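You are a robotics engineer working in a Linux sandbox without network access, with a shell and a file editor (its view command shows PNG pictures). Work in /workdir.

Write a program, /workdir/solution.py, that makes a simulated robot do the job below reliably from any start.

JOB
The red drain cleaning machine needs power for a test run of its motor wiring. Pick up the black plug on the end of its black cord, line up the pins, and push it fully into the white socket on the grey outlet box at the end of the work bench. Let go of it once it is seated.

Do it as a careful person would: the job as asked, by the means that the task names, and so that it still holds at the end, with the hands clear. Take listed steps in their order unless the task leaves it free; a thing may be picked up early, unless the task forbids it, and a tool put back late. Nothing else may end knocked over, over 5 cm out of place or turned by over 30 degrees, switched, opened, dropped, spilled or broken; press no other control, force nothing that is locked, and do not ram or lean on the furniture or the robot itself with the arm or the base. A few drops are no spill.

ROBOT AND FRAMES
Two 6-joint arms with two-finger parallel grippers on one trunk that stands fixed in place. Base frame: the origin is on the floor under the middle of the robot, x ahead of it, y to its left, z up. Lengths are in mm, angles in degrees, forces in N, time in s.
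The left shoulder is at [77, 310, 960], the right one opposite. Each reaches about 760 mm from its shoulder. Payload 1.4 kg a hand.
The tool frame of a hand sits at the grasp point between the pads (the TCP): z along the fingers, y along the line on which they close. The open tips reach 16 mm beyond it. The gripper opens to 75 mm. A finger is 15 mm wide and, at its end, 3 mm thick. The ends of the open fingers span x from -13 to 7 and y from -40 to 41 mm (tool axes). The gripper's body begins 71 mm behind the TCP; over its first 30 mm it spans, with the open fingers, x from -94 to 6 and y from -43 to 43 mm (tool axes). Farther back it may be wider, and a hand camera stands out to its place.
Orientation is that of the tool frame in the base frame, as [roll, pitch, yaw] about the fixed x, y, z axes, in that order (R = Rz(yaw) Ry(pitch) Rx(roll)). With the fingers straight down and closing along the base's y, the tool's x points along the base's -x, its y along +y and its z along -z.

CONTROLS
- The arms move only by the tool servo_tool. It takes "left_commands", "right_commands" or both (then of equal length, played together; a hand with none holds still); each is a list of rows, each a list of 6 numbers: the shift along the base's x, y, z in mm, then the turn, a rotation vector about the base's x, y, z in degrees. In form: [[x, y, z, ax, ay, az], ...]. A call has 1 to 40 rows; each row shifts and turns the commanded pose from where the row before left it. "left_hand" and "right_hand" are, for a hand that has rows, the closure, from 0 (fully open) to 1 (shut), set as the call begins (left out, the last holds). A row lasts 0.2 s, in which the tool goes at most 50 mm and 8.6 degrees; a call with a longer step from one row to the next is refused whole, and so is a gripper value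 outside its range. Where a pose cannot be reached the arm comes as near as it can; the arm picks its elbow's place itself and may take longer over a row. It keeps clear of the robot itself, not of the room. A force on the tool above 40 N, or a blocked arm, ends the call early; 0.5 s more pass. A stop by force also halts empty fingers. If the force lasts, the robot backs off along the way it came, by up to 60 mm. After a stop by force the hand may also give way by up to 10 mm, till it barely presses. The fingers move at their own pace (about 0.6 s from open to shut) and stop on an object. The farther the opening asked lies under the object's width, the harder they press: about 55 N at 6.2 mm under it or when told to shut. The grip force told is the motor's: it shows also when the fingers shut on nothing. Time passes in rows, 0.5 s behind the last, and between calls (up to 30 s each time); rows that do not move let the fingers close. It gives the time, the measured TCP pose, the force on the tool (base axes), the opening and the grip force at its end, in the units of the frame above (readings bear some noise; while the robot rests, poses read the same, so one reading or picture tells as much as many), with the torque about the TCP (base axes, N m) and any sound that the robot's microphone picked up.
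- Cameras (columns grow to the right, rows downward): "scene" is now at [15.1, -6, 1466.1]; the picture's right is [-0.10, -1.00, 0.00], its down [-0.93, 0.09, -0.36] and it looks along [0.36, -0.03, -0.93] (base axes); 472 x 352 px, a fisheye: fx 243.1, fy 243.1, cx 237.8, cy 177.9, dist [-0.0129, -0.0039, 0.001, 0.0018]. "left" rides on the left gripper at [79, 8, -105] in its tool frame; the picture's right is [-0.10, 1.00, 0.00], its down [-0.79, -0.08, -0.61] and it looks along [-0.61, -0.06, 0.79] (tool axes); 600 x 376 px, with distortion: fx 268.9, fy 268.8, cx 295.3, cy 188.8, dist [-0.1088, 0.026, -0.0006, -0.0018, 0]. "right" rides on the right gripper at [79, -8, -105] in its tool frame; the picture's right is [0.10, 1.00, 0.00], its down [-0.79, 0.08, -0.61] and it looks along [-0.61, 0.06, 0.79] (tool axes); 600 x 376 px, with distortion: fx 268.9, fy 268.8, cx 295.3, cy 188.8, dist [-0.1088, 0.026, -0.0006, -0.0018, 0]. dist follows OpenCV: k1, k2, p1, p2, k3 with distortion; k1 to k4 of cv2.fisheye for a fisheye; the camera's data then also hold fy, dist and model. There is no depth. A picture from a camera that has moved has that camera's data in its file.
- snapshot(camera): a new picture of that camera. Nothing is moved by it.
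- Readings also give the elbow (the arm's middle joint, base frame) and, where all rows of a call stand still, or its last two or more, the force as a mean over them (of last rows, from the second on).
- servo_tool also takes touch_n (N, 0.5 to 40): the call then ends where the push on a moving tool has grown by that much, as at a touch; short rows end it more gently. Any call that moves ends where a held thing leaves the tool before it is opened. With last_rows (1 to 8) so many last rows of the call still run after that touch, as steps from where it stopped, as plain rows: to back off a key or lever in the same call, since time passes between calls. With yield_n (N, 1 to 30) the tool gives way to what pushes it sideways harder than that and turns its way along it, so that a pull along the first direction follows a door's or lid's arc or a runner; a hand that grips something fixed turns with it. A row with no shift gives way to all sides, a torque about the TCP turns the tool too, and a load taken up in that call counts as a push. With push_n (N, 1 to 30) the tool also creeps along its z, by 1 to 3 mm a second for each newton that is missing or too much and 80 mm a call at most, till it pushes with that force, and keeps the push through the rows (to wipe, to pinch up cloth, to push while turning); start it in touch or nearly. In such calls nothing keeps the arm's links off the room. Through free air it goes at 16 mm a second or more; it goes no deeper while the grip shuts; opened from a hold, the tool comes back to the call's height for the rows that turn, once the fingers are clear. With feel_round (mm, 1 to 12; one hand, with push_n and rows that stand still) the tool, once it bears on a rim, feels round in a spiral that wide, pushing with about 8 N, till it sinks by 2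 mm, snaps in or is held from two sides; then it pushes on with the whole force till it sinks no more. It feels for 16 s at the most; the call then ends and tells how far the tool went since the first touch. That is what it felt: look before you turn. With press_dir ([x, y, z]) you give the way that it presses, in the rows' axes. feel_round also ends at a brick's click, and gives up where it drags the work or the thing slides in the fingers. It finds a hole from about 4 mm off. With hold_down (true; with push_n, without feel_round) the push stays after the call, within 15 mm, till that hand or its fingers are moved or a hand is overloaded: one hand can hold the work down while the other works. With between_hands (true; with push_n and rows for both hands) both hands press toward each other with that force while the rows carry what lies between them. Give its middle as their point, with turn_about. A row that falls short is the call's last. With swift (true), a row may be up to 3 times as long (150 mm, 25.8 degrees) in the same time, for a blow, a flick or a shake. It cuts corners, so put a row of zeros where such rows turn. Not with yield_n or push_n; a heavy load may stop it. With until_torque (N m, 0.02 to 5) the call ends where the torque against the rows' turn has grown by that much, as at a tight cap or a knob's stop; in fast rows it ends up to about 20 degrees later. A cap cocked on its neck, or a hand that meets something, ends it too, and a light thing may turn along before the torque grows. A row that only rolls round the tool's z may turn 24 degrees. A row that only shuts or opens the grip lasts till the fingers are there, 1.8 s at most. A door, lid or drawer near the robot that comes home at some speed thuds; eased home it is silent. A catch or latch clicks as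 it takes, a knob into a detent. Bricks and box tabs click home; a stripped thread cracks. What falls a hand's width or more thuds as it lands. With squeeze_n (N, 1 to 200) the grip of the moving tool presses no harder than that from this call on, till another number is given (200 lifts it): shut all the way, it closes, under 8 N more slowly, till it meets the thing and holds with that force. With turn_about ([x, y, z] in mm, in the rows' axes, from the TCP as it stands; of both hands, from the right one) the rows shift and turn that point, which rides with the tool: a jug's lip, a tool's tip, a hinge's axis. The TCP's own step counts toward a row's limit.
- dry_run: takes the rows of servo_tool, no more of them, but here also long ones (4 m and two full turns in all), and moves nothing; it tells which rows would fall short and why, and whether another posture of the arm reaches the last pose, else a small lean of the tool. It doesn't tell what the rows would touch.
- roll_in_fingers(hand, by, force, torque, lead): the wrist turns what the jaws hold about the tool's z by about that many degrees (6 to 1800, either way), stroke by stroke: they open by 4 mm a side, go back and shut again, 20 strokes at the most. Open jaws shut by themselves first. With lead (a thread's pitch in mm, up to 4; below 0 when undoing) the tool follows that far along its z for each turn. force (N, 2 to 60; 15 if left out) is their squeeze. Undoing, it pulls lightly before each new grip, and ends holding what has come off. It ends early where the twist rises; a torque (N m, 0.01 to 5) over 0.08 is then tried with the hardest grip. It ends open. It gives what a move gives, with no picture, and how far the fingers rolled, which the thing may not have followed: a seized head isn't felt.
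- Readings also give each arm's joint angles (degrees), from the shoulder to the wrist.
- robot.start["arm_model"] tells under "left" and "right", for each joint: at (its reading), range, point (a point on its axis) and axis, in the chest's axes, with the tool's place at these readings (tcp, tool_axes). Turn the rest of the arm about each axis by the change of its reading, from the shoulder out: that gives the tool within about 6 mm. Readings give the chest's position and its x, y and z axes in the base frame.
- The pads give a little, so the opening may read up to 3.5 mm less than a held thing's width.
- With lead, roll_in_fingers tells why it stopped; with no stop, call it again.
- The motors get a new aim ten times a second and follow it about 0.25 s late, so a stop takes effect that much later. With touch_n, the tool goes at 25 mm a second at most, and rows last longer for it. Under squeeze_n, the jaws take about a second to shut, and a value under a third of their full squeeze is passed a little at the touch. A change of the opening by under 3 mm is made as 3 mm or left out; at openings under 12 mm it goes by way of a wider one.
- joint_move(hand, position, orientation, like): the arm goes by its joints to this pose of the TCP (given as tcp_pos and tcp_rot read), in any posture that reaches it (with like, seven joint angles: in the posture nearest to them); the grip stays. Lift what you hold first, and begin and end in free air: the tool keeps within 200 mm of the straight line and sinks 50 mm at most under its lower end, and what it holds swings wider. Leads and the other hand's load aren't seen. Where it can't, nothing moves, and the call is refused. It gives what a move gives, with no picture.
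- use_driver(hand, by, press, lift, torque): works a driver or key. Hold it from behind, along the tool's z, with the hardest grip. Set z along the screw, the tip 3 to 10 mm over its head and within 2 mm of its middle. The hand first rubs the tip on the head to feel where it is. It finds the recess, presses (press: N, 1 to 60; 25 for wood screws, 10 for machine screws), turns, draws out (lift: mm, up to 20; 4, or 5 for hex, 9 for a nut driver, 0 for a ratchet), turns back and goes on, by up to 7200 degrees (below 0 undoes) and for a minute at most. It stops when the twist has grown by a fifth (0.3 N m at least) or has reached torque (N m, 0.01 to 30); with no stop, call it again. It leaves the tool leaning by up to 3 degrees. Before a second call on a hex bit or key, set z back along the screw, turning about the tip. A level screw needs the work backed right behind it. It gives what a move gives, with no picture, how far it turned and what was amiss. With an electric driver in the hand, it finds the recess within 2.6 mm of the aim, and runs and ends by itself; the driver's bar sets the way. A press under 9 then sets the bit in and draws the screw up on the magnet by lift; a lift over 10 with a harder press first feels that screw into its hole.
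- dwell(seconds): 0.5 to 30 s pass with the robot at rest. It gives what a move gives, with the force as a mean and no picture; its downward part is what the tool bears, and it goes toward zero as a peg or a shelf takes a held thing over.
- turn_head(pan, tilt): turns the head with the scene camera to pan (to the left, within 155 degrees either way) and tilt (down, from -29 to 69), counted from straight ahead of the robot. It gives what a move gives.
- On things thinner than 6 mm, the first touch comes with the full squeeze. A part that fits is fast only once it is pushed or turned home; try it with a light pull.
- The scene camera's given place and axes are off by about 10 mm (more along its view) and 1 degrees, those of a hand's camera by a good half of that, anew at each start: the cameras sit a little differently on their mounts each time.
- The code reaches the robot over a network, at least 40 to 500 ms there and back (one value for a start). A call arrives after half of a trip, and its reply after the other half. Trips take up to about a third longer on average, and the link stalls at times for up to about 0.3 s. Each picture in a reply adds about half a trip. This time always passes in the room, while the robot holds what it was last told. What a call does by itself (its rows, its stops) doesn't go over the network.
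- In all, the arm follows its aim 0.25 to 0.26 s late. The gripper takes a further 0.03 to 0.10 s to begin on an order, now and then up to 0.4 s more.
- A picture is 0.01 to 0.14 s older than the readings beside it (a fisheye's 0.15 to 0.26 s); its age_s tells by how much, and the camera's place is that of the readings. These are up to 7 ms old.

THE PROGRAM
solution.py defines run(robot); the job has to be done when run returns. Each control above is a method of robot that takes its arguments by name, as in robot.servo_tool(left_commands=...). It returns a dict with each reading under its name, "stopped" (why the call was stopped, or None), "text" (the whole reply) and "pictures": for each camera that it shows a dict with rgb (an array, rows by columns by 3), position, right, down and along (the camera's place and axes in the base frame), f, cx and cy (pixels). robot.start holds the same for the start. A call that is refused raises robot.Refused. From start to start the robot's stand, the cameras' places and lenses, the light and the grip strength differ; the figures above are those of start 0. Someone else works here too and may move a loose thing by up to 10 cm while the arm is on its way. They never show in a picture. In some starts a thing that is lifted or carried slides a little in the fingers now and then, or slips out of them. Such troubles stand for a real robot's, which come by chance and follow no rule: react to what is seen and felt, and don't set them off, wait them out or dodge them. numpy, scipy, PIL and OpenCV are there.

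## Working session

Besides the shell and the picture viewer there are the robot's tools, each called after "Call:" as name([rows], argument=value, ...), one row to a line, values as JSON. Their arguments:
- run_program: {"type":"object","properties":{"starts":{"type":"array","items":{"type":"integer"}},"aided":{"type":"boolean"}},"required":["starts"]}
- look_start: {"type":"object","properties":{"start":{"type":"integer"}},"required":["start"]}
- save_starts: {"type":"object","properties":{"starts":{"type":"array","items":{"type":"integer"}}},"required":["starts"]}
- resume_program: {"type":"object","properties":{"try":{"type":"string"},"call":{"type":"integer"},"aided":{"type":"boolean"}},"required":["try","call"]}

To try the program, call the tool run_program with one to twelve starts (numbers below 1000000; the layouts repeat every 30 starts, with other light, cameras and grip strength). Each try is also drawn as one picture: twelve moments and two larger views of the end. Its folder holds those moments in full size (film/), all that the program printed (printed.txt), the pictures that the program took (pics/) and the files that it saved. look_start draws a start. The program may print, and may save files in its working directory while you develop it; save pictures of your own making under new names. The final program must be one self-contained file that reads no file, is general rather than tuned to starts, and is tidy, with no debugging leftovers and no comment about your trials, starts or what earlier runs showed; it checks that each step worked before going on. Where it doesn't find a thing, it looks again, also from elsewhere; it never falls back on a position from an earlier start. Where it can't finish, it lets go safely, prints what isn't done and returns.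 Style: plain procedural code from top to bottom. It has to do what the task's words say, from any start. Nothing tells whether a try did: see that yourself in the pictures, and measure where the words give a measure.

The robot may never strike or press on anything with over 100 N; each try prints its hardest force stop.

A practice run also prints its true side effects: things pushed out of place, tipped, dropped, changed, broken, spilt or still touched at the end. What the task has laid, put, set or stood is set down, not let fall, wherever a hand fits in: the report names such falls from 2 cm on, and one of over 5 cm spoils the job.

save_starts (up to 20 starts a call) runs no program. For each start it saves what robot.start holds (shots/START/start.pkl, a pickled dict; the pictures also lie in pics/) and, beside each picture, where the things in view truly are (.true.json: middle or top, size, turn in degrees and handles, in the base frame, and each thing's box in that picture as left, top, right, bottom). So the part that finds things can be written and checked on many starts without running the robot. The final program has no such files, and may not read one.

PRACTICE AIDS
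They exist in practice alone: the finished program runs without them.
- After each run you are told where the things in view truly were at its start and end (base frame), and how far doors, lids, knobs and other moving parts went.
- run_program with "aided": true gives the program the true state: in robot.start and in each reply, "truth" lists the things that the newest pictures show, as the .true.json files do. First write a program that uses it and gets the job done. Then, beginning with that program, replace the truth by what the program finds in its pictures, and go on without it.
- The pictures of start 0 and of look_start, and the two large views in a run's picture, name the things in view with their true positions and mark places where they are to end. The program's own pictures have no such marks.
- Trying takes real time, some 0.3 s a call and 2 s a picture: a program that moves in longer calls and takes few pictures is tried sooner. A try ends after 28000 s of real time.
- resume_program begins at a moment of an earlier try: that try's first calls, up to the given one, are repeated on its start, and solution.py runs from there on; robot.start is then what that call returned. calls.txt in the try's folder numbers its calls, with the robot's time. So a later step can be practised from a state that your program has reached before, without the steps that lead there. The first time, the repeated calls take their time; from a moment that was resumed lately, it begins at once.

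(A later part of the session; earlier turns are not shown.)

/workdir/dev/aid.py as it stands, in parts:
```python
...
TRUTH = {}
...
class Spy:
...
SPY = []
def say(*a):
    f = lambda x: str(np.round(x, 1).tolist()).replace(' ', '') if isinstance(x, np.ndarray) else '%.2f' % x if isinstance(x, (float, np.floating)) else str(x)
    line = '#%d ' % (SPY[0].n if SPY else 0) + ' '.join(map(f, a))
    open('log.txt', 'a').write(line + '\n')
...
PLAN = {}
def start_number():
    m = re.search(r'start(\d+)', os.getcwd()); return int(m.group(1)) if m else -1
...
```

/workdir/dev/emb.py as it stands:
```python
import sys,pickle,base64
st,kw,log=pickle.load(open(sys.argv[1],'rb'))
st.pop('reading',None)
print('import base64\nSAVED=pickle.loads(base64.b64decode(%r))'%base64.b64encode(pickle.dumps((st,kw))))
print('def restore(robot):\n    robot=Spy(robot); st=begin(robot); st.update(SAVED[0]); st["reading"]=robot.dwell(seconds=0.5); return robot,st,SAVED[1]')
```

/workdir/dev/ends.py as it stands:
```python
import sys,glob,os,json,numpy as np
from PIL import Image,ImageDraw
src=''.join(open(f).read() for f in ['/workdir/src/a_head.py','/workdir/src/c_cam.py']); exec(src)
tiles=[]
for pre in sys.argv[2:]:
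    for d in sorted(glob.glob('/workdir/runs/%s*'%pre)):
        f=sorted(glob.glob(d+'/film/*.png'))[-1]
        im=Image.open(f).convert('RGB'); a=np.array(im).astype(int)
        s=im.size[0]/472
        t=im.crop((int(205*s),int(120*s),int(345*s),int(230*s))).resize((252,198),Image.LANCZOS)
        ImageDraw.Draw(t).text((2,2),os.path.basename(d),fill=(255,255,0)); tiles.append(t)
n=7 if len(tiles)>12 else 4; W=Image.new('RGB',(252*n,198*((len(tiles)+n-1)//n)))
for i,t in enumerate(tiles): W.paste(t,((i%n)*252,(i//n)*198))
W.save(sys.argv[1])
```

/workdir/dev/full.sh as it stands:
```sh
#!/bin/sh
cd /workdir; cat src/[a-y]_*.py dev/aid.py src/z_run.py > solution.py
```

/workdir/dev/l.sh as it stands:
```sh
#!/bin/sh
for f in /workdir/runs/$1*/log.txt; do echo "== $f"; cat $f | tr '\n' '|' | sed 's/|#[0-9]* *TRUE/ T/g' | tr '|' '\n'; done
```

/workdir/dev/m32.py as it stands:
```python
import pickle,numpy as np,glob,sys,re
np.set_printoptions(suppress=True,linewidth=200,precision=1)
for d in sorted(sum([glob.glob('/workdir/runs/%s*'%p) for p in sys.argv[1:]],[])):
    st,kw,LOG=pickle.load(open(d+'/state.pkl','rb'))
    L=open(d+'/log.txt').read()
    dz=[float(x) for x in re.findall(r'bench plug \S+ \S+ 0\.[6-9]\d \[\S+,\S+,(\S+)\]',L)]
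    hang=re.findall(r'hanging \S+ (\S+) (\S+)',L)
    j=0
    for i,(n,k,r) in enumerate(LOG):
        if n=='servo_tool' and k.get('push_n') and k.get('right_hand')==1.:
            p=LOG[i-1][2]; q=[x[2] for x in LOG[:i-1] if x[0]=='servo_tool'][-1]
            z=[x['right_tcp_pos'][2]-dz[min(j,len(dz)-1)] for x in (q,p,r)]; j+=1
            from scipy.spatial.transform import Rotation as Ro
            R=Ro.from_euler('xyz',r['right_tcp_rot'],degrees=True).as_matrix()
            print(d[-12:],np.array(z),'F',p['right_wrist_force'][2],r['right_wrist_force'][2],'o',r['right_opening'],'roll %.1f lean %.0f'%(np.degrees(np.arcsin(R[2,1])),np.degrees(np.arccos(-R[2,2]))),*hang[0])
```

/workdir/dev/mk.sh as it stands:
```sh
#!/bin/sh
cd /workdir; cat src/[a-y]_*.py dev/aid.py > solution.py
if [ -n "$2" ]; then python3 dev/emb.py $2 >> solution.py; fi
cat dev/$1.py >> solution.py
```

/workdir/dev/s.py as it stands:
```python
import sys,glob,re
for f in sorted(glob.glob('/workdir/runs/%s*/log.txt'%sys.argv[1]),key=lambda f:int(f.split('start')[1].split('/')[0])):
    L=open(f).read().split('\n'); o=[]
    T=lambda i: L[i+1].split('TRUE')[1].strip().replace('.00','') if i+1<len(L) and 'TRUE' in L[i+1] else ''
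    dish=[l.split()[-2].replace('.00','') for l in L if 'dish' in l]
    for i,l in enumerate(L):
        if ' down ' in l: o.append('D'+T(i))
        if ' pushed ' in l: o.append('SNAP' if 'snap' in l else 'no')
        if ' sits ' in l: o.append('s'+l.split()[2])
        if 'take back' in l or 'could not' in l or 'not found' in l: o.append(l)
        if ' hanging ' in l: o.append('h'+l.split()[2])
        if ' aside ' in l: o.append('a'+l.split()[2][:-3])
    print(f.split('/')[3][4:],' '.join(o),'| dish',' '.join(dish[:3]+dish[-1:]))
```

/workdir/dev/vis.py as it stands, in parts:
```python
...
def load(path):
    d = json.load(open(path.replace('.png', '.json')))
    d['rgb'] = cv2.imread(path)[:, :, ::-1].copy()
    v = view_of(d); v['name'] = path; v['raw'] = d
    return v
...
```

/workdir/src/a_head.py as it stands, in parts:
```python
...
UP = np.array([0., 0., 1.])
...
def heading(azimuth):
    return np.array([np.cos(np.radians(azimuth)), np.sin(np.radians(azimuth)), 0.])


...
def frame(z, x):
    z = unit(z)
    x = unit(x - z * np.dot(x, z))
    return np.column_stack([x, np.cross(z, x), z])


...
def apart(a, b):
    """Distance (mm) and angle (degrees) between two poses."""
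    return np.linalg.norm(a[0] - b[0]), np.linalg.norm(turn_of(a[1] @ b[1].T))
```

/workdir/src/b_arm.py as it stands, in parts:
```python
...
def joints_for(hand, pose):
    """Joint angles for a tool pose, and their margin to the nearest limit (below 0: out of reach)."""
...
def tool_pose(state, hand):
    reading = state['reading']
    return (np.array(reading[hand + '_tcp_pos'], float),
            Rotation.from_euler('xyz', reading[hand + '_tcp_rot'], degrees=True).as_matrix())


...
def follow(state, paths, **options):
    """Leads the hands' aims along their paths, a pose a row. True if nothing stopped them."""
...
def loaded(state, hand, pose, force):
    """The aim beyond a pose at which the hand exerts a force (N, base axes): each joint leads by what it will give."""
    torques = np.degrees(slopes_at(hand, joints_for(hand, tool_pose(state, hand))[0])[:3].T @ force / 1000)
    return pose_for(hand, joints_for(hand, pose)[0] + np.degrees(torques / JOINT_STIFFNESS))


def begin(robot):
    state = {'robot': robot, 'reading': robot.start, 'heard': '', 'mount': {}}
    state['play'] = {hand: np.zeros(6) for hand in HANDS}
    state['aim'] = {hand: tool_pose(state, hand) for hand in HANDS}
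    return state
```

```bash
cd /workdir; python3 dev/s.py 043; python3 dev/m32.py 043; python3 dev/ends.py pics/ends.png 043
```

```text
start27 a-7 h0.85 h0.87 D[-0.7,-0.7,-2.0] -134 0 SNAP s0.78 s0.75 | dish -135 -135 -135 -135
start36 a-8 h0.87 h0.84 D[-0.0,-1.4,-2.0] -135 1 SNAP s0.69 s0.63 | dish -135 -135 -135 -135
start42 a-4 h0.83 h0.90 h0.93 h0.95 D[0.0,0.0,-2.0] -136 1 SNAP s0.77 s0.83 | dish -135 -135 -135 -135
start112 a-7 h0.90 D[0.0,0.0,-2.0] -135 1 SNAP s0.77 s0.68 | dish -135 -135 -135 -135
start121 a-6 h0.75 D[0.0,0.0,-2.0] -134 0 SNAP s0.82 s0.70 | dish -135 -135 -135 -135
start124 a-5 h0.79 h0.85 D[-0.0,-1.4,-2.0] -136 1 SNAP s0.61 s0.58 | dish -135 -135 -135 -135
start125 a-7 h0.77 D[-0.7,0.7,-2.0] -134 1 SNAP s0.76 s0.73 | dish -135 -135 -135 -135
start126 a-8 h0.90 D[0.0,0.0,-2.0] -137 2 SNAP s0.57 s0.61 | dish -135 -135 -135 -135
start127 a-7 h0.86 D[-0.7,-0.7,-2.0] -135 1 SNAP s0.70 s0.66 | dish -134 -134 -134 -134
start128 a-11 h0.78 D[0.0,0.0,-2.0] -136 1 SNAP s0.75 s0.71 | dish -135 -135 -135 -135
043_start112 [778.9 778.5 778.4] F 8.4 8.7 o 7.9 roll -0.6 lean 38 [-83.9,-27.0,51.7] [-5.5,39.3,16.8]
043_start121 [775.1 774.8 774.5] F 8.8 8.2 o 7.8 roll -0.8 lean 40 [-76.0,-24.6,30.4] [0.5,36.3,14.7]
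043_start124 [776.2 775.8 775.1] F 7.2 9.9 o 8.1 roll -0.2 lean 42 [-92.0,-32.2,82.7] [-2.7,40.2,10.5]
043_start125 [774.1 773.7 773.2] F 7.9 8.2 o 8.2 roll -0.5 lean 37 [-99.3,-75.3,84.9] [3.3,35.5,24.8]
043_start126 [783.  782.9 782.4] F 7.6 9.3 o 7.8 roll 1.4 lean 37 [-88.4,-41.4,62.2] [-7.5,38.4,26.5]
043_start127 [787.2 787.  785.4] F 6.8 9.3 o 7.8 roll 0.8 lean 38 [-101.9,-37.1,96.2] [-7.4,45.0,14.3]
043_start128 [782.4 782.1 781. ] F 8.0 8.6 o 7.8 roll 0.8 lean 42 [-94.0,-17.1,55.7] [-1.6,45.7,11.4]
/043_start27 [777.3 776.6 775.6] F 6.1 8.8 o 8.2 roll -1.1 lean 48 [-90.1,-27.0,43.0] [-3.8,35.5,17.9]
/043_start36 [781.9 781.2 780. ] F 7.1 7.7 o 7.8 roll 0.2 lean 39 [-78.5,-33.8,56.8] [-8.1,30.1,19.2]
/043_start42 [778.3 778.  775.4] F 2.8 8.2 o 8.1 roll 0.4 lean 39 [-91.0,-46.7,47.1] [-4.9,36.5,21.1]
```

View /workdir/pics/ends.png

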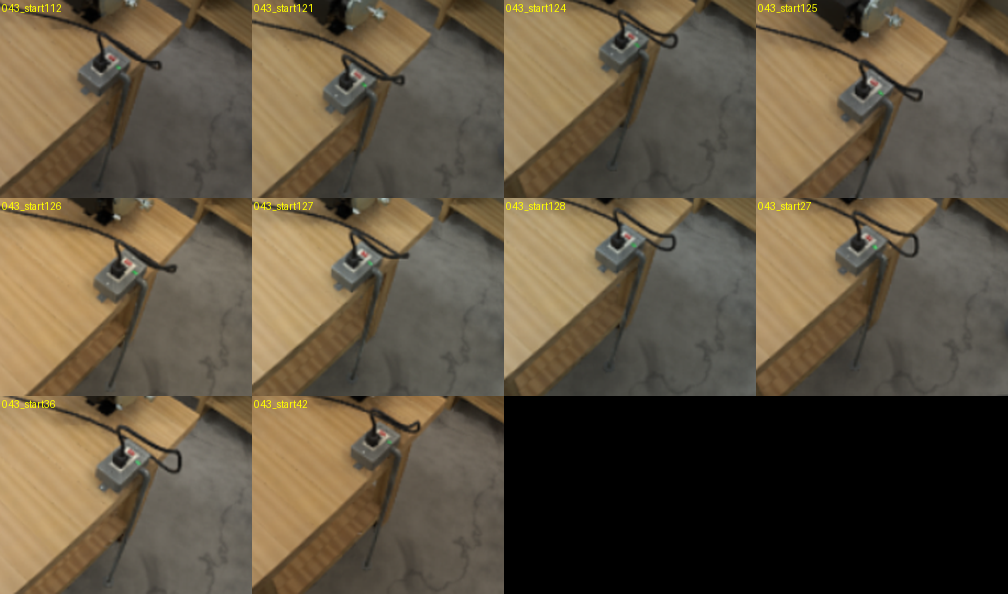

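```bash
cd /workdir; sh dev/l.sh 043_start42 | grep -v "dish" | cut -c1-170; python3 - <<'E'
import pickle,numpy as np
st,kw,LOG=pickle.load(open('/workdir/runs/043_start42/state.pkl','rb'))
for i,(n,k,r) in enumerate(LOG[:22]):
    if n=='servo_tool' and i>9: print(i+1,r['right_tcp_pos'],r['right_wrist_force'],r['right_opening'],len(k.get('right_commands',[])),k.get('push_n'))
E
```

```text
== /workdir/runs/043_start42/log.txt
#10 bench plug 0 90 0.75 [-1.5,26.8,10.1] T  [-188.8,109.6,62.0] 135.00 90
#13 aside -4.00 0.56
#18 cord 8.10 T  [-190.9,114.6,62.0] 142.00 90
#23 hanging 0.83 [-91.0,-46.7,47.1] [-4.9,36.5,21.1] -19.20
#26 hanging 0.90 [-87.0,-53.3,53.4] [-5.4,37.4,27.6] 1.98
#29 hanging 0.93 [-85.7,-55.8,54.0] [-4.7,37.6,30.0] 12.13
#31 approach 90 0.96 [-166.3,141.4,-215.9] [0.2,36.5,12.3] T  [-171.8,130.8,-200.0] -143.00 39
#34 approach 40 0.89 [-163.0,141.3,-215.9] [-1.0,36.6,13.9] T  [-171.8,130.8,-201.0] -143.00 39
#37 approach 12 0.91 [-163.7,142.2,-215.8] [-2.6,36.6,14.8] T  [-171.8,130.8,-201.0] -143.00 39 T 29.40 [-172.5,127.3,-195.0] -146.00 40
#44 held 0.88 [-1.5,1.3,6.8] [2.1,-0.9,1.3] -0.19
#48 hanging 0.95 [-83.1,-57.1,53.3] [-3.2,37.7,30.4] 15.51
#50 approach 90 0.92 [-166.1,142.2,-216.9] [1.4,36.5,11.3] T  [-171.8,132.2,-201.0] -143.00 39
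#53 approach 40 0.87 [-162.8,142.3,-217.2] [1.4,36.7,12.3] T  [-171.8,132.2,-201.0] -143.00 39
#58 approach 12 0.89 [-163.6,141.8,-218.2] [3.8,37.0,10.6] T  [-171.1,132.9,-202.0] -143.00 39 T 29.10 [-171.1,132.9,-203.0] -143.00 39
#65 held 0.85 [-1.7,-2.0,1.9] [-1.8,-0.1,0.5] -5.80
#71   box 0.73 [4.7,8.4,-15.3] [0.3,0.2,4.7]
#77 held 0.87 [-1.3,-2.4,1.7] [-1.8,-0.1,1.1] -5.97
#77   box 0.70 [2.7,1.6,-0.8] [0.3,-0.9,-0.0]
#78   box 0.70 [-11.5,4.8,-11.5] [0.5,-2.9,1.1]
#78   side 0.81 [-3.0,-1.0,-48.4] [-0.3,1.1,1.9] -> [-2.9,-4.0,-49.8] [-1.6,1.0,1.9] T  [-3.5,-6.4,-49.0] -136.00 3
#82 held 0.81 [-1.3,-2.5,1.3] [-2.6,-0.0,1.1] -6.58
#82   box 0.72 [-0.6,1.2,-1.1] [1.9,-0.0,-0.0]
#83   box 0.71 [0.2,-0.1,0.0] [0.1,-0.1,-0.1]
#83   side 0.89 [1.1,-1.9,-34.8] [-1.3,-0.1,1.4] -> [1.0,1.0,-34.6] [-1.6,-0.1,1.5] T  [1.4,-0.0,-34.0] -136.00 1
#87   box 0.72 [-0.0,0.6,0.2] [-0.0,-0.0,-0.2]
#87   side 1.00 [-0.8,-1.7,-9.3] [0.4,0.1,1.3] -> [-0.8,-3.7,-12.9] [0.4,0.1,1.3] T  [-1.4,-2.8,-12.0] -136.00 1
#91   box 0.68 [-0.2,-0.1,-0.2] [0.1,0.0,0.1]
#91   side 1.00 [0.8,-0.2,-6.4] [-0.2,0.1,1.5] -> [0.8,-0.7,-6.7] [-0.2,0.1,1.5] T  [0.0,0.0,-5.0] -136.00 1
#93 down pos [-309.9,-507.3,-842.0] rot [6.1,-0.6,2.6] F [-2.7,-0.1,-4.3]   T  [0.0,0.0,-2.0] -136.00 1
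#94 pushed pos [-310.0,-506.9,-840.7] rot [5.9,-0.9,2.5] F [-2.3,3.3,-2.8]  ['heard: snap'] T  [0.0,0.0,0.0] -136.00 0
#95 pulled pos [-310.1,-507.2,-842.7] rot [6.5,-1.0,2.5] F [-1.5,7.0,0.1]   T  [0.0,0.0,0.0] -135.00 0
#100   box 0.47 [-8.6,-0.3,-4.8] [-1.7,-0.4,0.2]
#100   box 0.72 [-8.7,0.9,-2.5] [0.0,-0.2,-0.0]
#100 sits 0.77 [-0.2,-0.3,-0.1] 0.40
#106   box 0.77 [0.4,0.6,-0.2] [0.2,0.5,-0.3]
#106 sits 0.83 [0.1,-0.4,0.1] 1.19 T end [0.0,0.0,0.0] -136.00 0
11 [535.2, 97.6, 816.8] [-8.4, -7.5, 0.4] 45.1 4 None
12 [532.6, 99.0, 809.3] [-3.1, -2.6, -0.6] 45.1 2 None
14 [533.2, 95.4, 799.9] [-7.9, -5.1, 0.0] 45.1 2 None
15 [542.3, 100.5, 832.2] [6.0, 5.3, 1.3] 45.1 3 None
16 [540.9, 99.0, 788.4] [-3.8, -2.0, 0.6] 45.1 13 6
17 [544.8, 102.0, 788.1] [3.2, 2.5, 2.8] 45.1 6 6
18 [539.1, 106.4, 785.5] [-7.1, -3.0, 8.2] 8.1 6 6
19 [523.2, 68.4, 907.3] [0.6, 0.2, -2.6] 8.1 13 None
20 [613.0, -0.3, 1051.8] [0.5, 0.0, -3.0] 7.8 14 None
21 [591.9, -21.7, 1108.7] [0.2, 0.9, 1.3] 7.8 9 None
22 [592.0, -21.8, 1108.3] [-0.6, 1.4, 0.5] 7.8 0 None
```

```bash
cd /workdir; cp -r src dev/old/src_043; cat >> dev/aid.py <<'E'
OFFSETS = {210: [(70, 70)], 211: [(-70, 70)], 212: [(70, -70)], 213: [(-70, -70)], 214: [(0, -50)], 215: [(45, 0)]}
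_survey = survey
def survey(state):
    outlet, cord = _survey(state)
    plan = OFFSETS.get(start_number())
    if plan and cord is not None:
        cord = cord + [*plan.pop(0), 0]; say('FUMBLE offset')
    return outlet, cord
PLAN.update({216: [('seat_plug', 1, 'left')], 217: [('push_home', 1, 'left')], 218: [('line_up', 7, 'left')],
             219: [('carry_plug', 3, 'left'), ('take_back', 2, 'right')]})
E
sh dev/full.sh
```

```text
(no output)
```

Call:
run_program(starts=[210,211,212,213,214,215,216,217,218,219], aided=true)

```text
start 210: the program ran to its end; ended at 131 s after 91 calls; force stops 0; side effects: none; picture: runs/044_start210/film.png
truly, at the start (base frame, mm): machine plug middle [641.0, 82.0, 772.0], turned 135.0 degrees; bench outlet middle [585.0, -129.0, 806.0], turned -135.0 degrees; outlet test button middle [605.0, -149.0, 808.0], slid to -0.0 (shut 0.0, open 2.0); outlet reset button middle [616.0, -160.0, 808.0], slid to -0.0 (shut 0.0, open 2.0)
truly, at the end (base frame, mm): machine plug middle [585.0, -129.0, 834.0], turned -134.0 degrees; bench outlet middle [585.0, -129.0, 806.0], turned -135.0 degrees
truly, parts that move: outlet test button slides from 0 (shut) to 2 (open) mm: -0 at the start, -0 to -0 on the way, -0 at the end; outlet reset button slides from 0 (shut) to 2 (open) mm: -0 at the start, -0 to -0 on the way, -0 at the end; new motor pulley turns from 0 (shut) to 360 (open) degrees: 0 at the start, 0 to 0 on the way, 0 at the end; new motor hose barb turns from 0 (shut) to 3 (open) degrees: -0 at the start, -0 to -0 on the way, -0 at the end; new motor reset button slides from 0 (shut) to 3 (open) mm: -0 at the start, -0 to -0 on the way, -0 at the end; new motor cord locknut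 turns from 0 (shut) to 3 (open) degrees: 0 at the start, 0 to 0 on the way, 0 at the end
The plug is seated in the socket.

start 211: the program ran to its end; ended at 140 s after 90 calls; force stops 0; side effects: none; picture: runs/044_start211/film.png
truly, at the start (base frame, mm): machine plug middle [535.0, 118.0, 772.0], turned 135.0 degrees; bench outlet middle [479.0, -94.0, 806.0], turned -135.0 degrees; outlet test button middle [499.0, -114.0, 808.0], slid to -0.0 (shut 0.0, open 2.0); outlet reset button middle [510.0, -125.0, 808.0], slid to -0.0 (shut 0.0, open 2.0); new motor pulley middle [679.0, -190.0, 835.0], turned to 0.0 degrees (shut 0.0, open 360.0); new motor box cover middle [695.0, -17.0, 862.0], turned -135.0 degrees
truly, at the end (base frame, mm): machine plug middle [479.0, -94.0, 834.0], turned -134.0 degrees; bench outlet middle [479.0, -94.0, 806.0], turned -135.0 degrees; outlet reset button middle [510.0, -125.0, 808.0], slid to -0.0 (shut 0.0, open 2.0); outlet test button middle [499.0, -114.0, 808.0], slid to -0.0 (shut 0.0, open 2.0); steel parts dish middle [686.0, 312.0, 777.0], turned -133.0 degrees
truly, parts that move: outlet test button slides from 0 (shut) to 2 (open) mm: -0 at the start, -0 to -0 on the way, -0 at the end; outlet reset button slides from 0 (shut) to 2 (open) mm: -0 at the start, -0 to -0 on the way, -0 at the end; new motor pulley turns from 0 (shut) to 360 (open) degrees: 0 at the start, 0 to 0 on the way, 0 at the end; new motor hose barb turns from 0 (shut) to 3 (open) degrees: -0 at the start, -0 to -0 on the way, -0 at the end; new motor reset button slides from 0 (shut) to 3 (open) mm: -0 at the start, -0 to -0 on the way, -0 at the end; new motor direction switch turns from -24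 (shut) to 24 (open) degrees: -0 at the start, -0 to -0 on the way, -0 at the end; new motor cord locknut turns from 0 (shut) to 3 (open) degrees: 0 at the start, 0 to 0 on the way, 0 at the end
The plug is seated in the socket.

start 212: the program ran to its end; ended at 134 s after 87 calls; force stops 0; side effects: none; picture: runs/044_start212/film.png
truly, at the start (base frame, mm): machine plug middle [570.0, 82.0, 772.0], turned 135.0 degrees; bench outlet middle [514.0, -129.0, 806.0], turned -135.0 degrees; outlet test button middle [534.0, -149.0, 808.0], slid to -0.0 (shut 0.0, open 2.0); outlet reset button middle [545.0, -160.0, 808.0], slid to -0.0 (shut 0.0, open 2.0)
truly, at the end (base frame, mm): machine plug middle [514.0, -129.0, 834.0], turned -133.0 degrees; bench outlet middle [514.0, -129.0, 806.0], turned -135.0 degrees; outlet reset button middle [545.0, -160.0, 808.0], slid to -0.0 (shut 0.0, open 2.0); outlet test button middle [534.0, -149.0, 808.0], slid to -0.0 (shut 0.0, open 2.0)
truly, parts that move: outlet test button slides from 0 (shut) to 2 (open) mm: -0 at the start, -0 to -0 on the way, -0 at the end; outlet reset button slides from 0 (shut) to 2 (open) mm: -0 at the start, -0 to -0 on the way, -0 at the end; new motor pulley turns from 0 (shut) to 360 (open) degrees: 0 at the start, 0 to 0 on the way, 0 at the end; new motor hose barb turns from 0 (shut) to 3 (open) degrees: -0 at the start, -0 to -0 on the way, -0 at the end; new motor direction switch turns from -24 (shut) to 24 (open) degrees: -0 at the start, -0 to -0 on the way, -0 at the end; new motor reset button slides from 0 (shut) to 3 (open) mm: -0 at the start, -0 to -0 on the way, -0 at the end; new motor cord locknut turns from 0 (shut) to 3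 (open) degrees: 0 at the start, 0 to 0 on the way, 0 at the end
The plug is seated in the socket.

start 213: the program ran to its end; ended at 140 s after 78 calls; force stops 0; side effects: none; picture: runs/044_start213/film.png
truly, at the start (base frame, mm): machine plug middle [605.0, 118.0, 772.0], turned 135.0 degrees; bench outlet middle [549.0, -94.0, 806.0], turned -135.0 degrees; outlet test button middle [569.0, -114.0, 808.0], slid to -0.0 (shut 0.0, open 2.0); outlet reset button middle [581.0, -125.0, 808.0], slid to -0.0 (shut 0.0, open 2.0)
truly, at the end (base frame, mm): machine plug middle [549.0, -94.0, 834.0], turned -134.0 degrees; bench outlet middle [549.0, -94.0, 806.0], turned -135.0 degrees
truly, parts that move: outlet test button slides from 0 (shut) to 2 (open) mm: -0 at the start, -0 to -0 on the way, -0 at the end; outlet reset button slides from 0 (shut) to 2 (open) mm: -0 at the start, -0 to -0 on the way, -0 at the end; new motor pulley turns from 0 (shut) to 360 (open) degrees: 0 at the start, 0 to 0 on the way, 0 at the end; new motor hose barb turns from 0 (shut) to 3 (open) degrees: -0 at the start, -0 to -0 on the way, -0 at the end; new motor reset button slides from 0 (shut) to 3 (open) mm: -0 at the start, -0 to -0 on the way, -0 at the end; new motor direction switch turns from -24 (shut) to 24 (open) degrees: -0 at the start, -0 to -0 on the way, -0 at the end; new motor cord locknut turns from 0 (shut) to 3 (open) degrees: 0 at the start, 0 to 0 on the way, 0 at the end
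The plug is seated in the socket.

start 214: the program ran to its end; ended at 488 s after 352 calls; force stops 2, the hardest at 43 N; side effects: none; picture: runs/044_start214/film.png
truly, at the start (base frame, mm): machine plug middle [641.0, 82.0, 772.0], turned 135.0 degrees; bench outlet middle [585.0, -129.0, 806.0], turned -135.0 degrees; outlet test button middle [605.0, -149.0, 808.0], slid to -0.0 (shut 0.0, open 2.0); outlet reset button middle [616.0, -161.0, 808.0], slid to -0.0 (shut 0.0, open 2.0)
truly, at the end (base frame, mm): machine plug middle [585.0, -129.0, 834.0], turned -136.0 degrees; bench outlet middle [585.0, -129.0, 806.0], turned -135.0 degrees; outlet test button middle [605.0, -149.0, 808.0], slid to -0.0 (shut 0.0, open 2.0)
truly, parts that move: outlet test button slides from 0 (shut) to 2 (open) mm: -0 at the start, -0 to -0 on the way, -0 at the end; outlet reset button slides from 0 (shut) to 2 (open) mm: -0 at the start, -0 to -0 on the way, -0 at the end; new motor pulley turns from 0 (shut) to 360 (open) degrees: 0 at the start, 0 to 0 on the way, -0 at the end; new motor hose barb turns from 0 (shut) to 3 (open) degrees: -0 at the start, -0 to -0 on the way, 0 at the end; new motor reset button slides from 0 (shut) to 3 (open) mm: -0 at the start, -0 to -0 on the way, -0 at the end; new motor cord locknut turns from 0 (shut) to 3 (open) degrees: 0 at the start, 0 to 0 on the way, -0 at the end; new motor direction switch turns from -24 (shut) to 24 (open) degrees: -0 at the start, -0 to -0 on the way, -0 at the end
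The plug is seated in the socket.

start 215: the program ran to its end; ended at 110 s after 80 calls; force stops 0; side effects: none; picture: runs/044_start215/film.png
truly, at the start (base frame, mm): machine plug middle [535.0, 117.0, 772.0], turned 135.0 degrees; bench outlet middle [479.0, -94.0, 806.0], turned -135.0 degrees; outlet test button middle [499.0, -114.0, 808.0], slid to -0.0 (shut 0.0, open 2.0); outlet reset button middle [510.0, -125.0, 808.0], slid to -0.0 (shut 0.0, open 2.0); new motor cord locknut middle [674.0, -71.0, 859.0], turned to 0.0 degrees (shut 0.0, open 3.0)
truly, at the end (base frame, mm): machine plug middle [479.0, -94.0, 834.0], turned -134.0 degrees; bench outlet middle [479.0, -94.0, 806.0], turned -135.0 degrees; outlet test button middle [499.0, -114.0, 808.0], slid to -0.0 (shut 0.0, open 2.0); steel parts dish middle [686.0, 311.0, 777.0], turned -135.0 degrees
truly, parts that move: outlet test button slides from 0 (shut) to 2 (open) mm: -0 at the start, -0 to -0 on the way, -0 at the end; outlet reset button slides from 0 (shut) to 2 (open) mm: -0 at the start, -0 to -0 on the way, -0 at the end; new motor cord locknut turns from 0 (shut) to 3 (open) degrees: 0 at the start, 0 to 0 on the way, 0 at the end; new motor pulley turns from 0 (shut) to 360 (open) degrees: 0 at the start, 0 to 0 on the way, 0 at the end; new motor hose barb turns from 0 (shut) to 3 (open) degrees: -0 at the start, -0 to -0 on the way, -0 at the end; new motor reset button slides from 0 (shut) to 3 (open) mm: -0 at the start, -0 to -0 on the way, -0 at the end; new motor direction switch turns from -24 (shut) to 24 (open) degrees: -0 at the start, -0 to -0 on the way, -0 at the end
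The plug is seated in the socket.

start 216: the program ran to its end; ended at 184 s after 118 calls; force stops 0; side effects: none; picture: runs/044_start216/film.png
truly, at the start (base frame, mm): machine plug middle [570.0, 82.0, 772.0], turned 135.0 degrees; bench outlet middle [514.0, -129.0, 806.0], turned -135.0 degrees; outlet test button middle [534.0, -149.0, 808.0], slid to -0.0 (shut 0.0, open 2.0); outlet reset button middle [545.0, -160.0, 808.0], slid to -0.0 (shut 0.0, open 2.0)
truly, at the end (base frame, mm): machine plug middle [514.0, -129.0, 834.0], turned -135.0 degrees; bench outlet middle [514.0, -129.0, 806.0], turned -135.0 degrees; outlet reset button middle [545.0, -160.0, 808.0], slid to -0.0 (shut 0.0, open 2.0); outlet test button middle [534.0, -149.0, 808.0], slid to -0.0 (shut 0.0, open 2.0)
truly, parts that move: outlet test button slides from 0 (shut) to 2 (open) mm: -0 at the start, -0 to -0 on the way, -0 at the end; outlet reset button slides from 0 (shut) to 2 (open) mm: -0 at the start, -0 to -0 on the way, -0 at the end; new motor pulley turns from 0 (shut) to 360 (open) degrees: 0 at the start, 0 to 0 on the way, -0 at the end; new motor direction switch turns from -24 (shut) to 24 (open) degrees: -0 at the start, -0 to -0 on the way, -0 at the end; new motor hose barb turns from 0 (shut) to 3 (open) degrees: -0 at the start, -0 to -0 on the way, -0 at the end; new motor reset button slides from 0 (shut) to 3 (open) mm: -0 at the start, -0 to -0 on the way, -0 at the end; new motor cord locknut turns from 0 (shut) to 3 (open) degrees: 0 at the start, 0 to 0 on the way, -0 at the end
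The plug is seated in the socket.

start 217: the program ran to its end; ended at 666 s after 367 calls; force stops 0; side effects: none; picture: runs/044_start217/film.png
truly, at the start (base frame, mm): machine plug middle [605.0, 118.0, 772.0], turned 135.0 degrees; bench outlet middle [549.0, -94.0, 806.0], turned -135.0 degrees; outlet test button middle [569.0, -114.0, 808.0], slid to -0.0 (shut 0.0, open 2.0); outlet reset button middle [581.0, -125.0, 808.0], slid to -0.0 (shut 0.0, open 2.0)
truly, at the end (base frame, mm): machine plug middle [539.0, 154.0, 772.0], turned 168.0 degrees; bench outlet middle [549.0, -94.0, 806.0], turned -135.0 degrees; machine cord middle [749.0, 278.0, 850.0]; outlet reset button middle [581.0, -125.0, 808.0], slid to -0.0 (shut 0.0, open 2.0); outlet test button middle [569.0, -114.0, 808.0], slid to -0.0 (shut 0.0, open 2.0)
truly, parts that move: outlet test button slides from 0 (shut) to 2 (open) mm: -0 at the start, -0 to -0 on the way, -0 at the end; outlet reset button slides from 0 (shut) to 2 (open) mm: -0 at the start, -0 to -0 on the way, -0 at the end; new motor pulley turns from 0 (shut) to 360 (open) degrees: 0 at the start, 0 to 0 on the way, 0 at the end; new motor hose barb turns from 0 (shut) to 3 (open) degrees: -0 at the start, -0 to -0 on the way, -0 at the end; new motor reset button slides from 0 (shut) to 3 (open) mm: -0 at the start, -0 to -0 on the way, -0 at the end; new motor direction switch turns from -24 (shut) to 24 (open) degrees: -0 at the start, -0 to -0 on the way, -0 at the end; new motor cord locknut turns from 0 (shut) to 3 (open) degrees: 0 at the start, 0 to 0 on the way, 0 at the end
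The plug is not in the socket: the plug could not be seated.

start 218: the program ran to its end; ended at 408 s after 250 calls; force stops 0; side effects: nut driver tipped; picture: runs/044_start218/film.png
truly, at the start (base frame, mm): machine plug middle [641.0, 82.0, 772.0], turned 135.0 degrees; bench outlet middle [585.0, -129.0, 806.0], turned -135.0 degrees; outlet test button middle [605.0, -149.0, 808.0], slid to -0.0 (shut 0.0, open 2.0); outlet reset button middle [616.0, -160.0, 808.0], slid to -0.0 (shut 0.0, open 2.0)
truly, at the end (base frame, mm): machine plug middle [626.0, -34.0, 777.0], turned 157.0 degrees; bench outlet middle [585.0, -129.0, 806.0], turned -135.0 degrees
truly, parts that move: outlet test button slides from 0 (shut) to 2 (open) mm: -0 at the start, -0 to -0 on the way, -0 at the end; outlet reset button slides from 0 (shut) to 2 (open) mm: -0 at the start, -0 to -0 on the way, -0 at the end; new motor pulley turns from 0 (shut) to 360 (open) degrees: 0 at the start, 0 to 0 on the way, 0 at the end; new motor hose barb turns from 0 (shut) to 3 (open) degrees: -0 at the start, -0 to -0 on the way, -0 at the end; new motor reset button slides from 0 (shut) to 3 (open) mm: -0 at the start, -0 to -0 on the way, -0 at the end; new motor direction switch turns from -24 (shut) to 24 (open) degrees: -0 at the start, -0 to -0 on the way, -0 at the end; new motor cord locknut turns from 0 (shut) to 3 (open) degrees: 0 at the start, 0 to 0 on the way, 0 at the end
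The plug is not in the socket: the cord could not be picked up.

start 219: the program ran to its end; ended at 127 s after 66 calls; force stops 0; side effects: none; picture: runs/044_start219/film.png
truly, at the start (base frame, mm): machine plug middle [535.0, 118.0, 772.0], turned 135.0 degrees; bench outlet middle [479.0, -94.0, 806.0], turned -135.0 degrees; outlet test button middle [499.0, -114.0, 808.0], slid to -0.0 (shut 0.0, open 2.0); outlet reset button middle [510.0, -125.0, 808.0], slid to -0.0 (shut 0.0, open 2.0); new motor cord locknut middle [674.0, -71.0, 859.0], turned to 0.0 degrees (shut 0.0, open 3.0); new motor pulley middle [679.0, -190.0, 835.0], turned to 0.0 degrees (shut 0.0, open 360.0); new motor box cover middle [695.0, -17.0, 862.0], turned -135.0 degrees
truly, at the end (base frame, mm): machine plug middle [623.0, -115.0, 808.0], turned 161.0 degrees; bench outlet middle [479.0, -94.0, 806.0], turned -135.0 degrees; outlet reset button middle [510.0, -125.0, 808.0], slid to -0.0 (shut 0.0, open 2.0); outlet test button middle [499.0, -114.0, 808.0], slid to -0.0 (shut 0.0, open 2.0); steel parts dish middle [685.0, 311.0, 777.0], turned -136.0 degrees
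truly, parts that move: outlet test button slides from 0 (shut) to 2 (open) mm: -0 at the start, -0 to -0 on the way, -0 at the end; outlet reset button slides from 0 (shut) to 2 (open) mm: -0 at the start, -0 to -0 on the way, -0 at the end; new motor cord locknut turns from 0 (shut) to 3 (open) degrees: 0 at the start, 0 to 0 on the way, 0 at the end; new motor pulley turns from 0 (shut) to 360 (open) degrees: 0 at the start, 0 to 0 on the way, 0 at the end; new motor hose barb turns from 0 (shut) to 3 (open) degrees: -0 at the start, -0 to -0 on the way, -0 at the end; new motor direction switch turns from -24 (shut) to 24 (open) degrees: -0 at the start, -0 to -0 on the way, -0 at the end; new motor reset button slides from 0 (shut) to 3 (open) mm: -0 at the start, -0 to -0 on the way, -0 at the end
The plug is not in the socket: the cord could not be picked up.
```

```bash
cd /workdir; python3 dev/s.py 044 | cut -c1-330; python3 dev/ends.py pics/ends.png 044
```

```text
start210 #6 the cord could not be picked up 75.00 75.00 a-6 h0.82 h0.92 h0.89 D[0.0,0.0,-2.0] -134 0 SNAP s0.87 s0.77 | dish -135 -135 -135 -135
start211 a22 #12 the cord could not be picked up 75.00 45.10 a-1 h0.75 D[0.0,0.0,-2.0] -134 0 SNAP s0.62 s0.66 | dish -133 -133 -133 -133
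start212 a10 #13 the cord could not be picked up 75.00 45.00 a-4 h0.77 D[-0.0,-1.4,-2.0] -133 1 SNAP s0.60 s0.56 | dish -135 -135 -135 -135
start213 a-6 h0.78 h0.89 D[-0.7,-0.7,-2.0] -135 1 SNAP s0.58 s0.56 | dish -134 -134 -134 -134
start214 a0 h0.79 h0.85 h0.84 D[0.0,0.0,-2.0] -134 1 no D[0.0,0.0,-2.0] -135 2 no D[0.7,-0.7,-2.0] -136 0 no #166 take back 29.30 7.90 h0.69 h0.72 h0.70 #220 the plug could not be seated 59.80 7.90 a33 a17 a23 #244 the cord could not be picked up 74.90 0.00 a5 h1.00 h0.96 h1.00 D[1.4,-1.4,-6.0] -135 1 no D[0.0,0.0,-2.0] -136 2 S
start215 a-7 h0.79 D[0.0,0.0,-2.0] -134 1 SNAP s0.69 s0.80 | dish -135 -135 -135 -135
start216 a-9 h0.88 h0.84 #50 take back 0.00 7.80 h0.74 D[0.0,0.0,-2.0] -135 1 SNAP s0.85 s0.84 | dish -135 -135 -135 -135
start217 a-6 h0.78 D[-13.4,-57.3,-1.0] -23 42 #64 take back 37.40 7.80 h0.57 h0.68 h0.69 h0.70 #100 the plug could not be seated 60.40 7.90 a30 a-10 h0.81 h0.88 h0.88 h0.88 h0.87 #161 the plug could not be seated 60.00 5.80 a30 a-13 h0.81 h0.86 h0.93 h0.89 h0.84 h0.79 h0.77 #227 the plug could not be seated 60.00 5.90 a23 a-5 h0
start218 a-9 h0.78 #60 take back 37.00 7.80 h0.64 h0.37 h0.82 #204 take back 29.30 8.10 h0.91 h0.87 h0.59 #228 the plug could not be seated 60.10 8.10 #233 the cord could not be picked up 75.00 75.00 #237 the cord could not be picked up 75.00 75.00 #241 the cord could not be picked up 75.00 75.00 #245 the cord could not be picke
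start219 a-4 h0.81 #39 take back 0.00 7.70 #43 the plug could not be seated 59.50 0.00 #47 the cord could not be picked up 74.60 74.90 #51 the cord could not be picked up 74.60 74.90 #55 the cord could not be picked up 74.60 74.90 #59 the cord could not be picked up 74.60 74.90 | dish -136 -136
```

```bash
cd /workdir; sh dev/l.sh 044_start214 | grep -v "dish\|box" | cut -c1-165 | awk 'NR<=48 || /down|pushed|pulled/'
```

```text
== /workdir/runs/044_start214/log.txt
#6 FUMBLE offset
#10 bench plug 0 90 0.75 [-8.5,45.1,1.8] T  [-188.8,109.6,62.0] 135.00 90
#13 aside 0.00 0.55
#16 cord 8.20 T  [-189.5,108.9,62.0] 132.00 90
#21 hanging 0.79 [-91.9,-40.4,77.2] [-6.8,41.8,13.7] -5.64
#24 hanging 0.85 [-90.3,-49.6,80.4] [-7.9,42.6,19.6] 4.52
#27 hanging 0.84 [-91.2,-47.6,81.8] [-9.3,42.7,20.4] 11.36
#29 approach 90 0.89 [-161.1,120.4,-197.3] [-1.5,43.0,3.3] T  [-186.7,144.2,-199.0] -137.00 44
#32 approach 40 0.92 [-158.9,120.4,-199.9] [0.3,43.1,4.9] T  [-186.7,144.2,-199.0] -137.00 44
#35 approach 12 0.87 [-158.7,120.2,-201.8] [2.3,43.2,2.1] T  [-186.7,144.2,-199.0] -137.00 44 T 29.30 [-186.0,145.0,-200.0] -138.00 44
#41 held 0.79 [-0.2,-0.8,1.2] [-1.2,0.2,2.5] -6.37
#53 held 0.87 [-0.7,-2.1,2.3] [-3.7,0.5,2.1] -5.75
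#54   side 0.76 [-4.3,3.6,-54.2] [-2.9,0.4,1.3] -> [-4.3,1.0,-56.1] [-6.0,0.4,1.3] T  [-4.9,-2.1,-55.0] -134.00 7
#58 held 0.91 [-0.8,-2.4,2.7] [-6.2,0.4,2.1] -5.92
#59   side 0.72 [2.2,-2.0,-35.9] [-1.7,0.2,1.6] -> [2.1,0.6,-36.3] [-1.8,0.3,1.6] T  [2.1,-0.7,-36.0] -135.00 1
#63   side 0.91 [0.2,1.1,-7.2] [0.1,-0.0,1.1] -> [0.2,-0.3,-9.7] [0.1,-0.0,1.1] T  [-1.4,1.4,-8.0] -134.00 1
#65 down pos [-316.9,-516.5,-829.9] rot [6.3,-1.3,-0.6] F [-1.9,0.8,-2.3]   T  [0.0,0.0,-2.0] -134.00 1
#66 pushed pos [-320.9,-514.5,-827.0] rot [8.8,-1.5,-1.9] F [1.0,9.9,-2.7] stopped in row 11 (left hand): the arm was blocked; the commanded pose is now the measured
#71 held 0.82 [-0.7,-1.0,3.1] [-7.7,0.6,1.4] -5.84
#72   side 0.65 [1.9,-3.1,-48.9] [-1.3,0.3,1.3] -> [1.8,2.2,-48.5] [-2.8,0.2,1.3] T  [2.1,-0.7,-49.0] -135.00 3
#76 held 0.87 [-0.7,-1.2,3.2] [-9.1,0.5,1.4] -5.98
#77   side 0.72 [0.8,-4.9,-38.9] [0.2,-0.5,0.3] -> [0.7,-0.7,-38.6] [-0.4,-0.5,0.3] T  [0.7,-0.7,-38.0] -135.00 1
#81   side 0.90 [1.5,-0.9,-6.5] [0.3,0.1,1.6] -> [1.5,-2.0,-8.8] [0.3,0.1,1.6] T  [0.0,0.0,-7.0] -136.00 1
#85   side 0.98 [1.0,-1.0,-6.9] [0.4,0.1,1.5] -> [1.0,-0.9,-6.4] [0.4,0.1,1.5] T  [0.0,0.0,-4.0] -136.00 2
#87 down pos [-317.3,-516.8,-829.7] rot [9.9,-1.1,0.7] F [-1.5,2.9,-1.9]   T  [0.0,0.0,-2.0] -135.00 2
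#88 pushed pos [-318.0,-516.7,-827.9] rot [10.9,-0.9,0.1] F [0.9,16.2,-10.2] stopped in row 9 (left hand): the arm was blocked; the commanded pose is now the measure
#93 held 0.79 [-0.8,-1.4,3.2] [-10.4,0.4,1.1] -6.27
#94   side 0.93 [4.6,-1.1,-47.3] [-0.8,0.0,1.7] -> [4.4,2.6,-46.3] [-1.1,0.0,1.7] T  [4.9,0.7,-47.0] -136.00 1
#97 held 0.81 [-0.7,-1.1,3.3] [-10.8,0.4,1.1] -6.27
#98   side 0.77 [3.3,-5.5,-38.1] [-0.4,0.1,0.9] -> [3.2,-0.3,-37.3] [-0.3,0.1,0.9] T  [2.8,-1.4,-38.0] -135.00 0
#102   side 0.89 [3.3,-1.1,-8.9] [0.2,-0.0,1.3] -> [3.3,-2.3,-10.5] [0.2,-0.0,1.3] T  [2.1,-2.1,-9.0] -136.00 1
#106   side 0.87 [2.4,-0.3,-6.2] [0.2,0.4,1.5] -> [2.4,0.6,-6.3] [0.2,0.4,1.5] T  [1.4,-0.0,-6.0] -136.00 1
#108 down pos [-316.8,-517.6,-829.8] rot [10.9,-1.1,0.8] F [-1.6,7.6,-1.3]   T  [0.7,-0.7,-2.0] -136.00 0
#109 pushed pos [-317.9,-517.0,-828.9] rot [10.6,-0.7,0.4] F [1.4,12.7,-4.3] stopped in row 9 (left hand): the arm was blocked; the commanded pose is now the measure
#114 held 0.80 [-0.6,-1.2,3.7] [-11.1,0.2,0.9] -6.02
#115   side 0.73 [0.1,-0.3,-49.8] [0.2,-0.3,1.7] -> [-0.1,3.1,-49.2] [-0.3,-0.3,1.7] T  [0.0,2.8,-49.0] -136.00 0
#117 held 0.86 [-0.5,-1.6,3.1] [-11.2,0.1,0.9] -6.57
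#118   side 0.71 [0.7,-2.8,-35.4] [-0.1,-0.0,0.9] -> [0.7,1.5,-35.3] [-0.4,-0.0,0.9] T  [0.7,0.7,-35.0] -135.00 1
#122   side 1.00 [0.3,-0.4,-3.9] [-0.1,0.4,1.4] -> [0.3,-1.2,-5.8] [-0.1,0.4,1.4] T  [0.0,0.0,-4.0] -136.00 1
#126   side 0.00 [-1.7,-19.3,-6.4] [1.4,1.7,1.4] -> [-3.0,-19.5,-8.4] [1.1,1.2,1.6] T  [-4.2,-18.4,-6.0] -136.00 3
#130   side 0.69 [4.5,-12.7,-21.0] [8.4,2.4,5.5] -> [4.5,-12.9,-21.7] [8.4,2.4,5.5] T  [4.2,-8.5,-23.0] -140.00 10
#132   side 0.00 [-17.9,-31.6,-15.6] [4.5,5.0,1.5] -> [-17.9,-31.6,-15.6] [4.5,5.0,1.5] T  [-21.9,-27.6,-13.0] -136.00 8
#137 held 0.01 [-2.3,-1.2,11.8] [-11.6,0.4,0.9] -0.26
#137 held 0.01 [-2.3,-1.6,11.6] [-10.8,0.4,0.9] -0.36
#141 held 0.01 [-1.5,-0.8,6.1] [-11.7,0.8,0.8] -5.98
#141 held 0.01 [-1.6,0.4,6.7] [-11.4,0.9,0.8] -5.41
#145 held 0.00 [-2.9,-1.1,9.8] [-11.7,-0.4,1.0] -2.32
#315 down pos [-316.3,-515.8,-834.1] rot [13.1,-1.3,0.5] F [-0.5,7.4,-4.4]   T  [1.4,-1.4,-6.0] -135.00 1
#316 pushed pos [-320.7,-514.1,-830.5] rot [12.1,-0.7,-0.5] F [0.4,15.7,-7.2] stopped in row 10 (left hand): the arm was blocked (hand on something outside); the com
#337 down pos [-317.3,-513.8,-830.4] rot [9.6,-1.2,0.9] F [-2.5,1.5,-2.1]   T  [0.0,0.0,-2.0] -136.00 2
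#338 pushed pos [-318.0,-514.0,-827.5] rot [9.4,-0.8,1.1] F [-0.1,18.0,-3.9] stopped in row 8 (left hand): the force on the tool passed its limit at 43 N (the readin
#339 pulled pos [-318.6,-514.9,-830.1] rot [8.6,-0.9,1.1] F [0.2,5.2,1.1]   T  [0.0,0.0,0.0] -136.00 0
```

```bash
cd /workdir; sh dev/l.sh 044_start214 | grep "pushed" | sed 's/.*stopped/stopped/' | cut -c1-420; python3 - <<'E'
import pickle,numpy as np,glob
src=''.join(open('src/'+n).read() for n in ('a_head.py','b_arm.py')); exec(src)
np.set_printoptions(suppress=True,linewidth=200,precision=1)
st,kw,LOG=pickle.load(open('/workdir/runs/044_start214/state.pkl','rb'))
B=frame(-UP,heading(225))
n,k,r=LOG[87]
print(np.cumsum(np.array(k['left_commands'])[:,:3],axis=0)[[2,5,7]]@B, np.cumsum(np.array(k['left_commands'])[:,3:],axis=0)[[2,5,7]]@B)
print(LOG[86][2]['left_joint angles'])
# all pushes
for d in sorted(glob.glob('runs/04[1-4]*')):
    st,kw,LOG=pickle.load(open(d+'/state.pkl','rb'))
    for i,(n,k,r) in enumerate(LOG):
        if n=='servo_tool' and len(k.get('left_commands',[]))==18 and 'right_commands' not in k and 'left_hand' not in k and np.abs(np.sum(k['left_commands'],axis=0)).max()<0.5:
            q=LOG[i-1][2]['left_joint angles']; c=np.cumsum(np.array(k['left_commands']),axis=0)[7]
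            if q[1]>62 or r['stopped']: print(d[5:],np.array(q),c[:3]@B,c[3:]@B,r.get('heard'),(r['stopped'] or '')[:50])
E
```

```text
stopped in row 11 (left hand): the arm was blocked; the commanded pose is now the measured one  T  [-3.5,2.1,0.0] -133.00 1
stopped in row 9 (left hand): the arm was blocked; the commanded pose is now the measured one  T  [0.0,0.0,-2.0] -135.00 1
stopped in row 9 (left hand): the arm was blocked; the commanded pose is now the measured one  T  [0.0,0.0,-2.0] -135.00 1
stopped in row 10 (left hand): the arm was blocked (hand on something outside); the commanded pose is now the measured one  T  [-3.5,0.7,-4.0] -134.00 1
stopped in row 8 (left hand): the force on the tool passed its limit at 43 N (the readings are from after the stop); the commanded pose is now the measured one ['heard: snap'] T  [0.0,0.0,0.0] -136.00 0
[[  3.7  42.2  83.7]
 [ 10.6 116.4 174.7]
 [ 15.1 165.2 215.3]] [[-14.2   1.4  -0.2]
 [-32.4   3.1  -0.4]
 [-42.6   4.   -0.5]]
[38.4, 64.5, 0.0, 71.6, -29.9, 83.4, -3.1]
043_start124 [ 38.1  64.9   0.   61.5 -10.3  81.7  -4.7] [ 13.6 166.5 189.3] [-39.9   3.2  -0.7] snap stopped in row 11 (left hand): the arm was blocked
044_start210 [ 38.7  61.5   0.   68.3 -16.1  83.6  -2.9] [ 12.7 165.3 193.5] [-40.5   3.1  -0.5] snap stopped in row 11 (left hand): the arm was blocked
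044_start214 [ 38.9  64.1   0.   68.8 -23.2  85.3  -3.1] [ 13.6 169.4 203.9] [-41.8   3.5  -0.4] None stopped in row 11 (left hand): the arm was blocked
044_start214 [ 38.4  64.5   0.   71.6 -29.9  83.4  -3.1] [ 15.1 165.2 215.3] [-42.6   4.   -0.5] None stopped in row 9 (left hand): the arm was blocked;
044_start214 [ 38.4  64.8   0.   71.9 -31.4  83.3  -3.1] [ 13.6 156.9 225. ] [-42.8   3.9  -0.5] None stopped in row 9 (left hand): the arm was blocked;
044_start214 [ 38.5  64.2   0.   74.4 -35.6  83.6  -2.8] [ 17.9 157.1 227. ] [-43.1   5.1  -0.4] None stopped in row 10 (left hand): the arm was blocked
044_start214 [ 38.3  63.7   0.   72.6 -29.8  83.3  -3.3] [ 15.3 158.5 218.2] [-42.4   4.3  -0.5] snap stopped in row 8 (left hand): the force on the too
```

```bash
cd /workdir; cat > dev/e23.py <<'E'
def run(robot):
    PLAN.clear()
    robot = Spy(robot); SPY.append(robot)
    state = begin(robot); rest = state['aim']['left']; B = frame(-UP, heading(225)); base = tool_pose(state, 'left'); q0 = joints_for('left', base)[0]
    last = 0
    for f in (3, 6, 9, 11, 13, 15, 17, 19, 21):
        path = [loaded(state, 'left', rest, -x * UP) for x in ((last + f) / 2, f, f, f)]; last = f
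        follow(state, {'left': path}); r = state['reading']; t = TRUTH['machine plug']
        print(f, 'lead %.0f' % apart(path[-1], rest)[0], 'dp', np.round(B.T @ (tool_pose(state, 'left')[0] - base[0]), 1), 'dq', np.round(joints_for('left', tool_pose(state, 'left'))[0] - q0, 1), 'F', np.round(B.T @ r['left_wrist_force'], 1), 'T', np.round(B.T @ r['left_wrist_torque'], 2), r.get('heard'), (r['stopped'] or '')[:45])
        if r['stopped'] or r.get('heard'): break
E
sh dev/mk.sh e23
```

```text
(no output)
```

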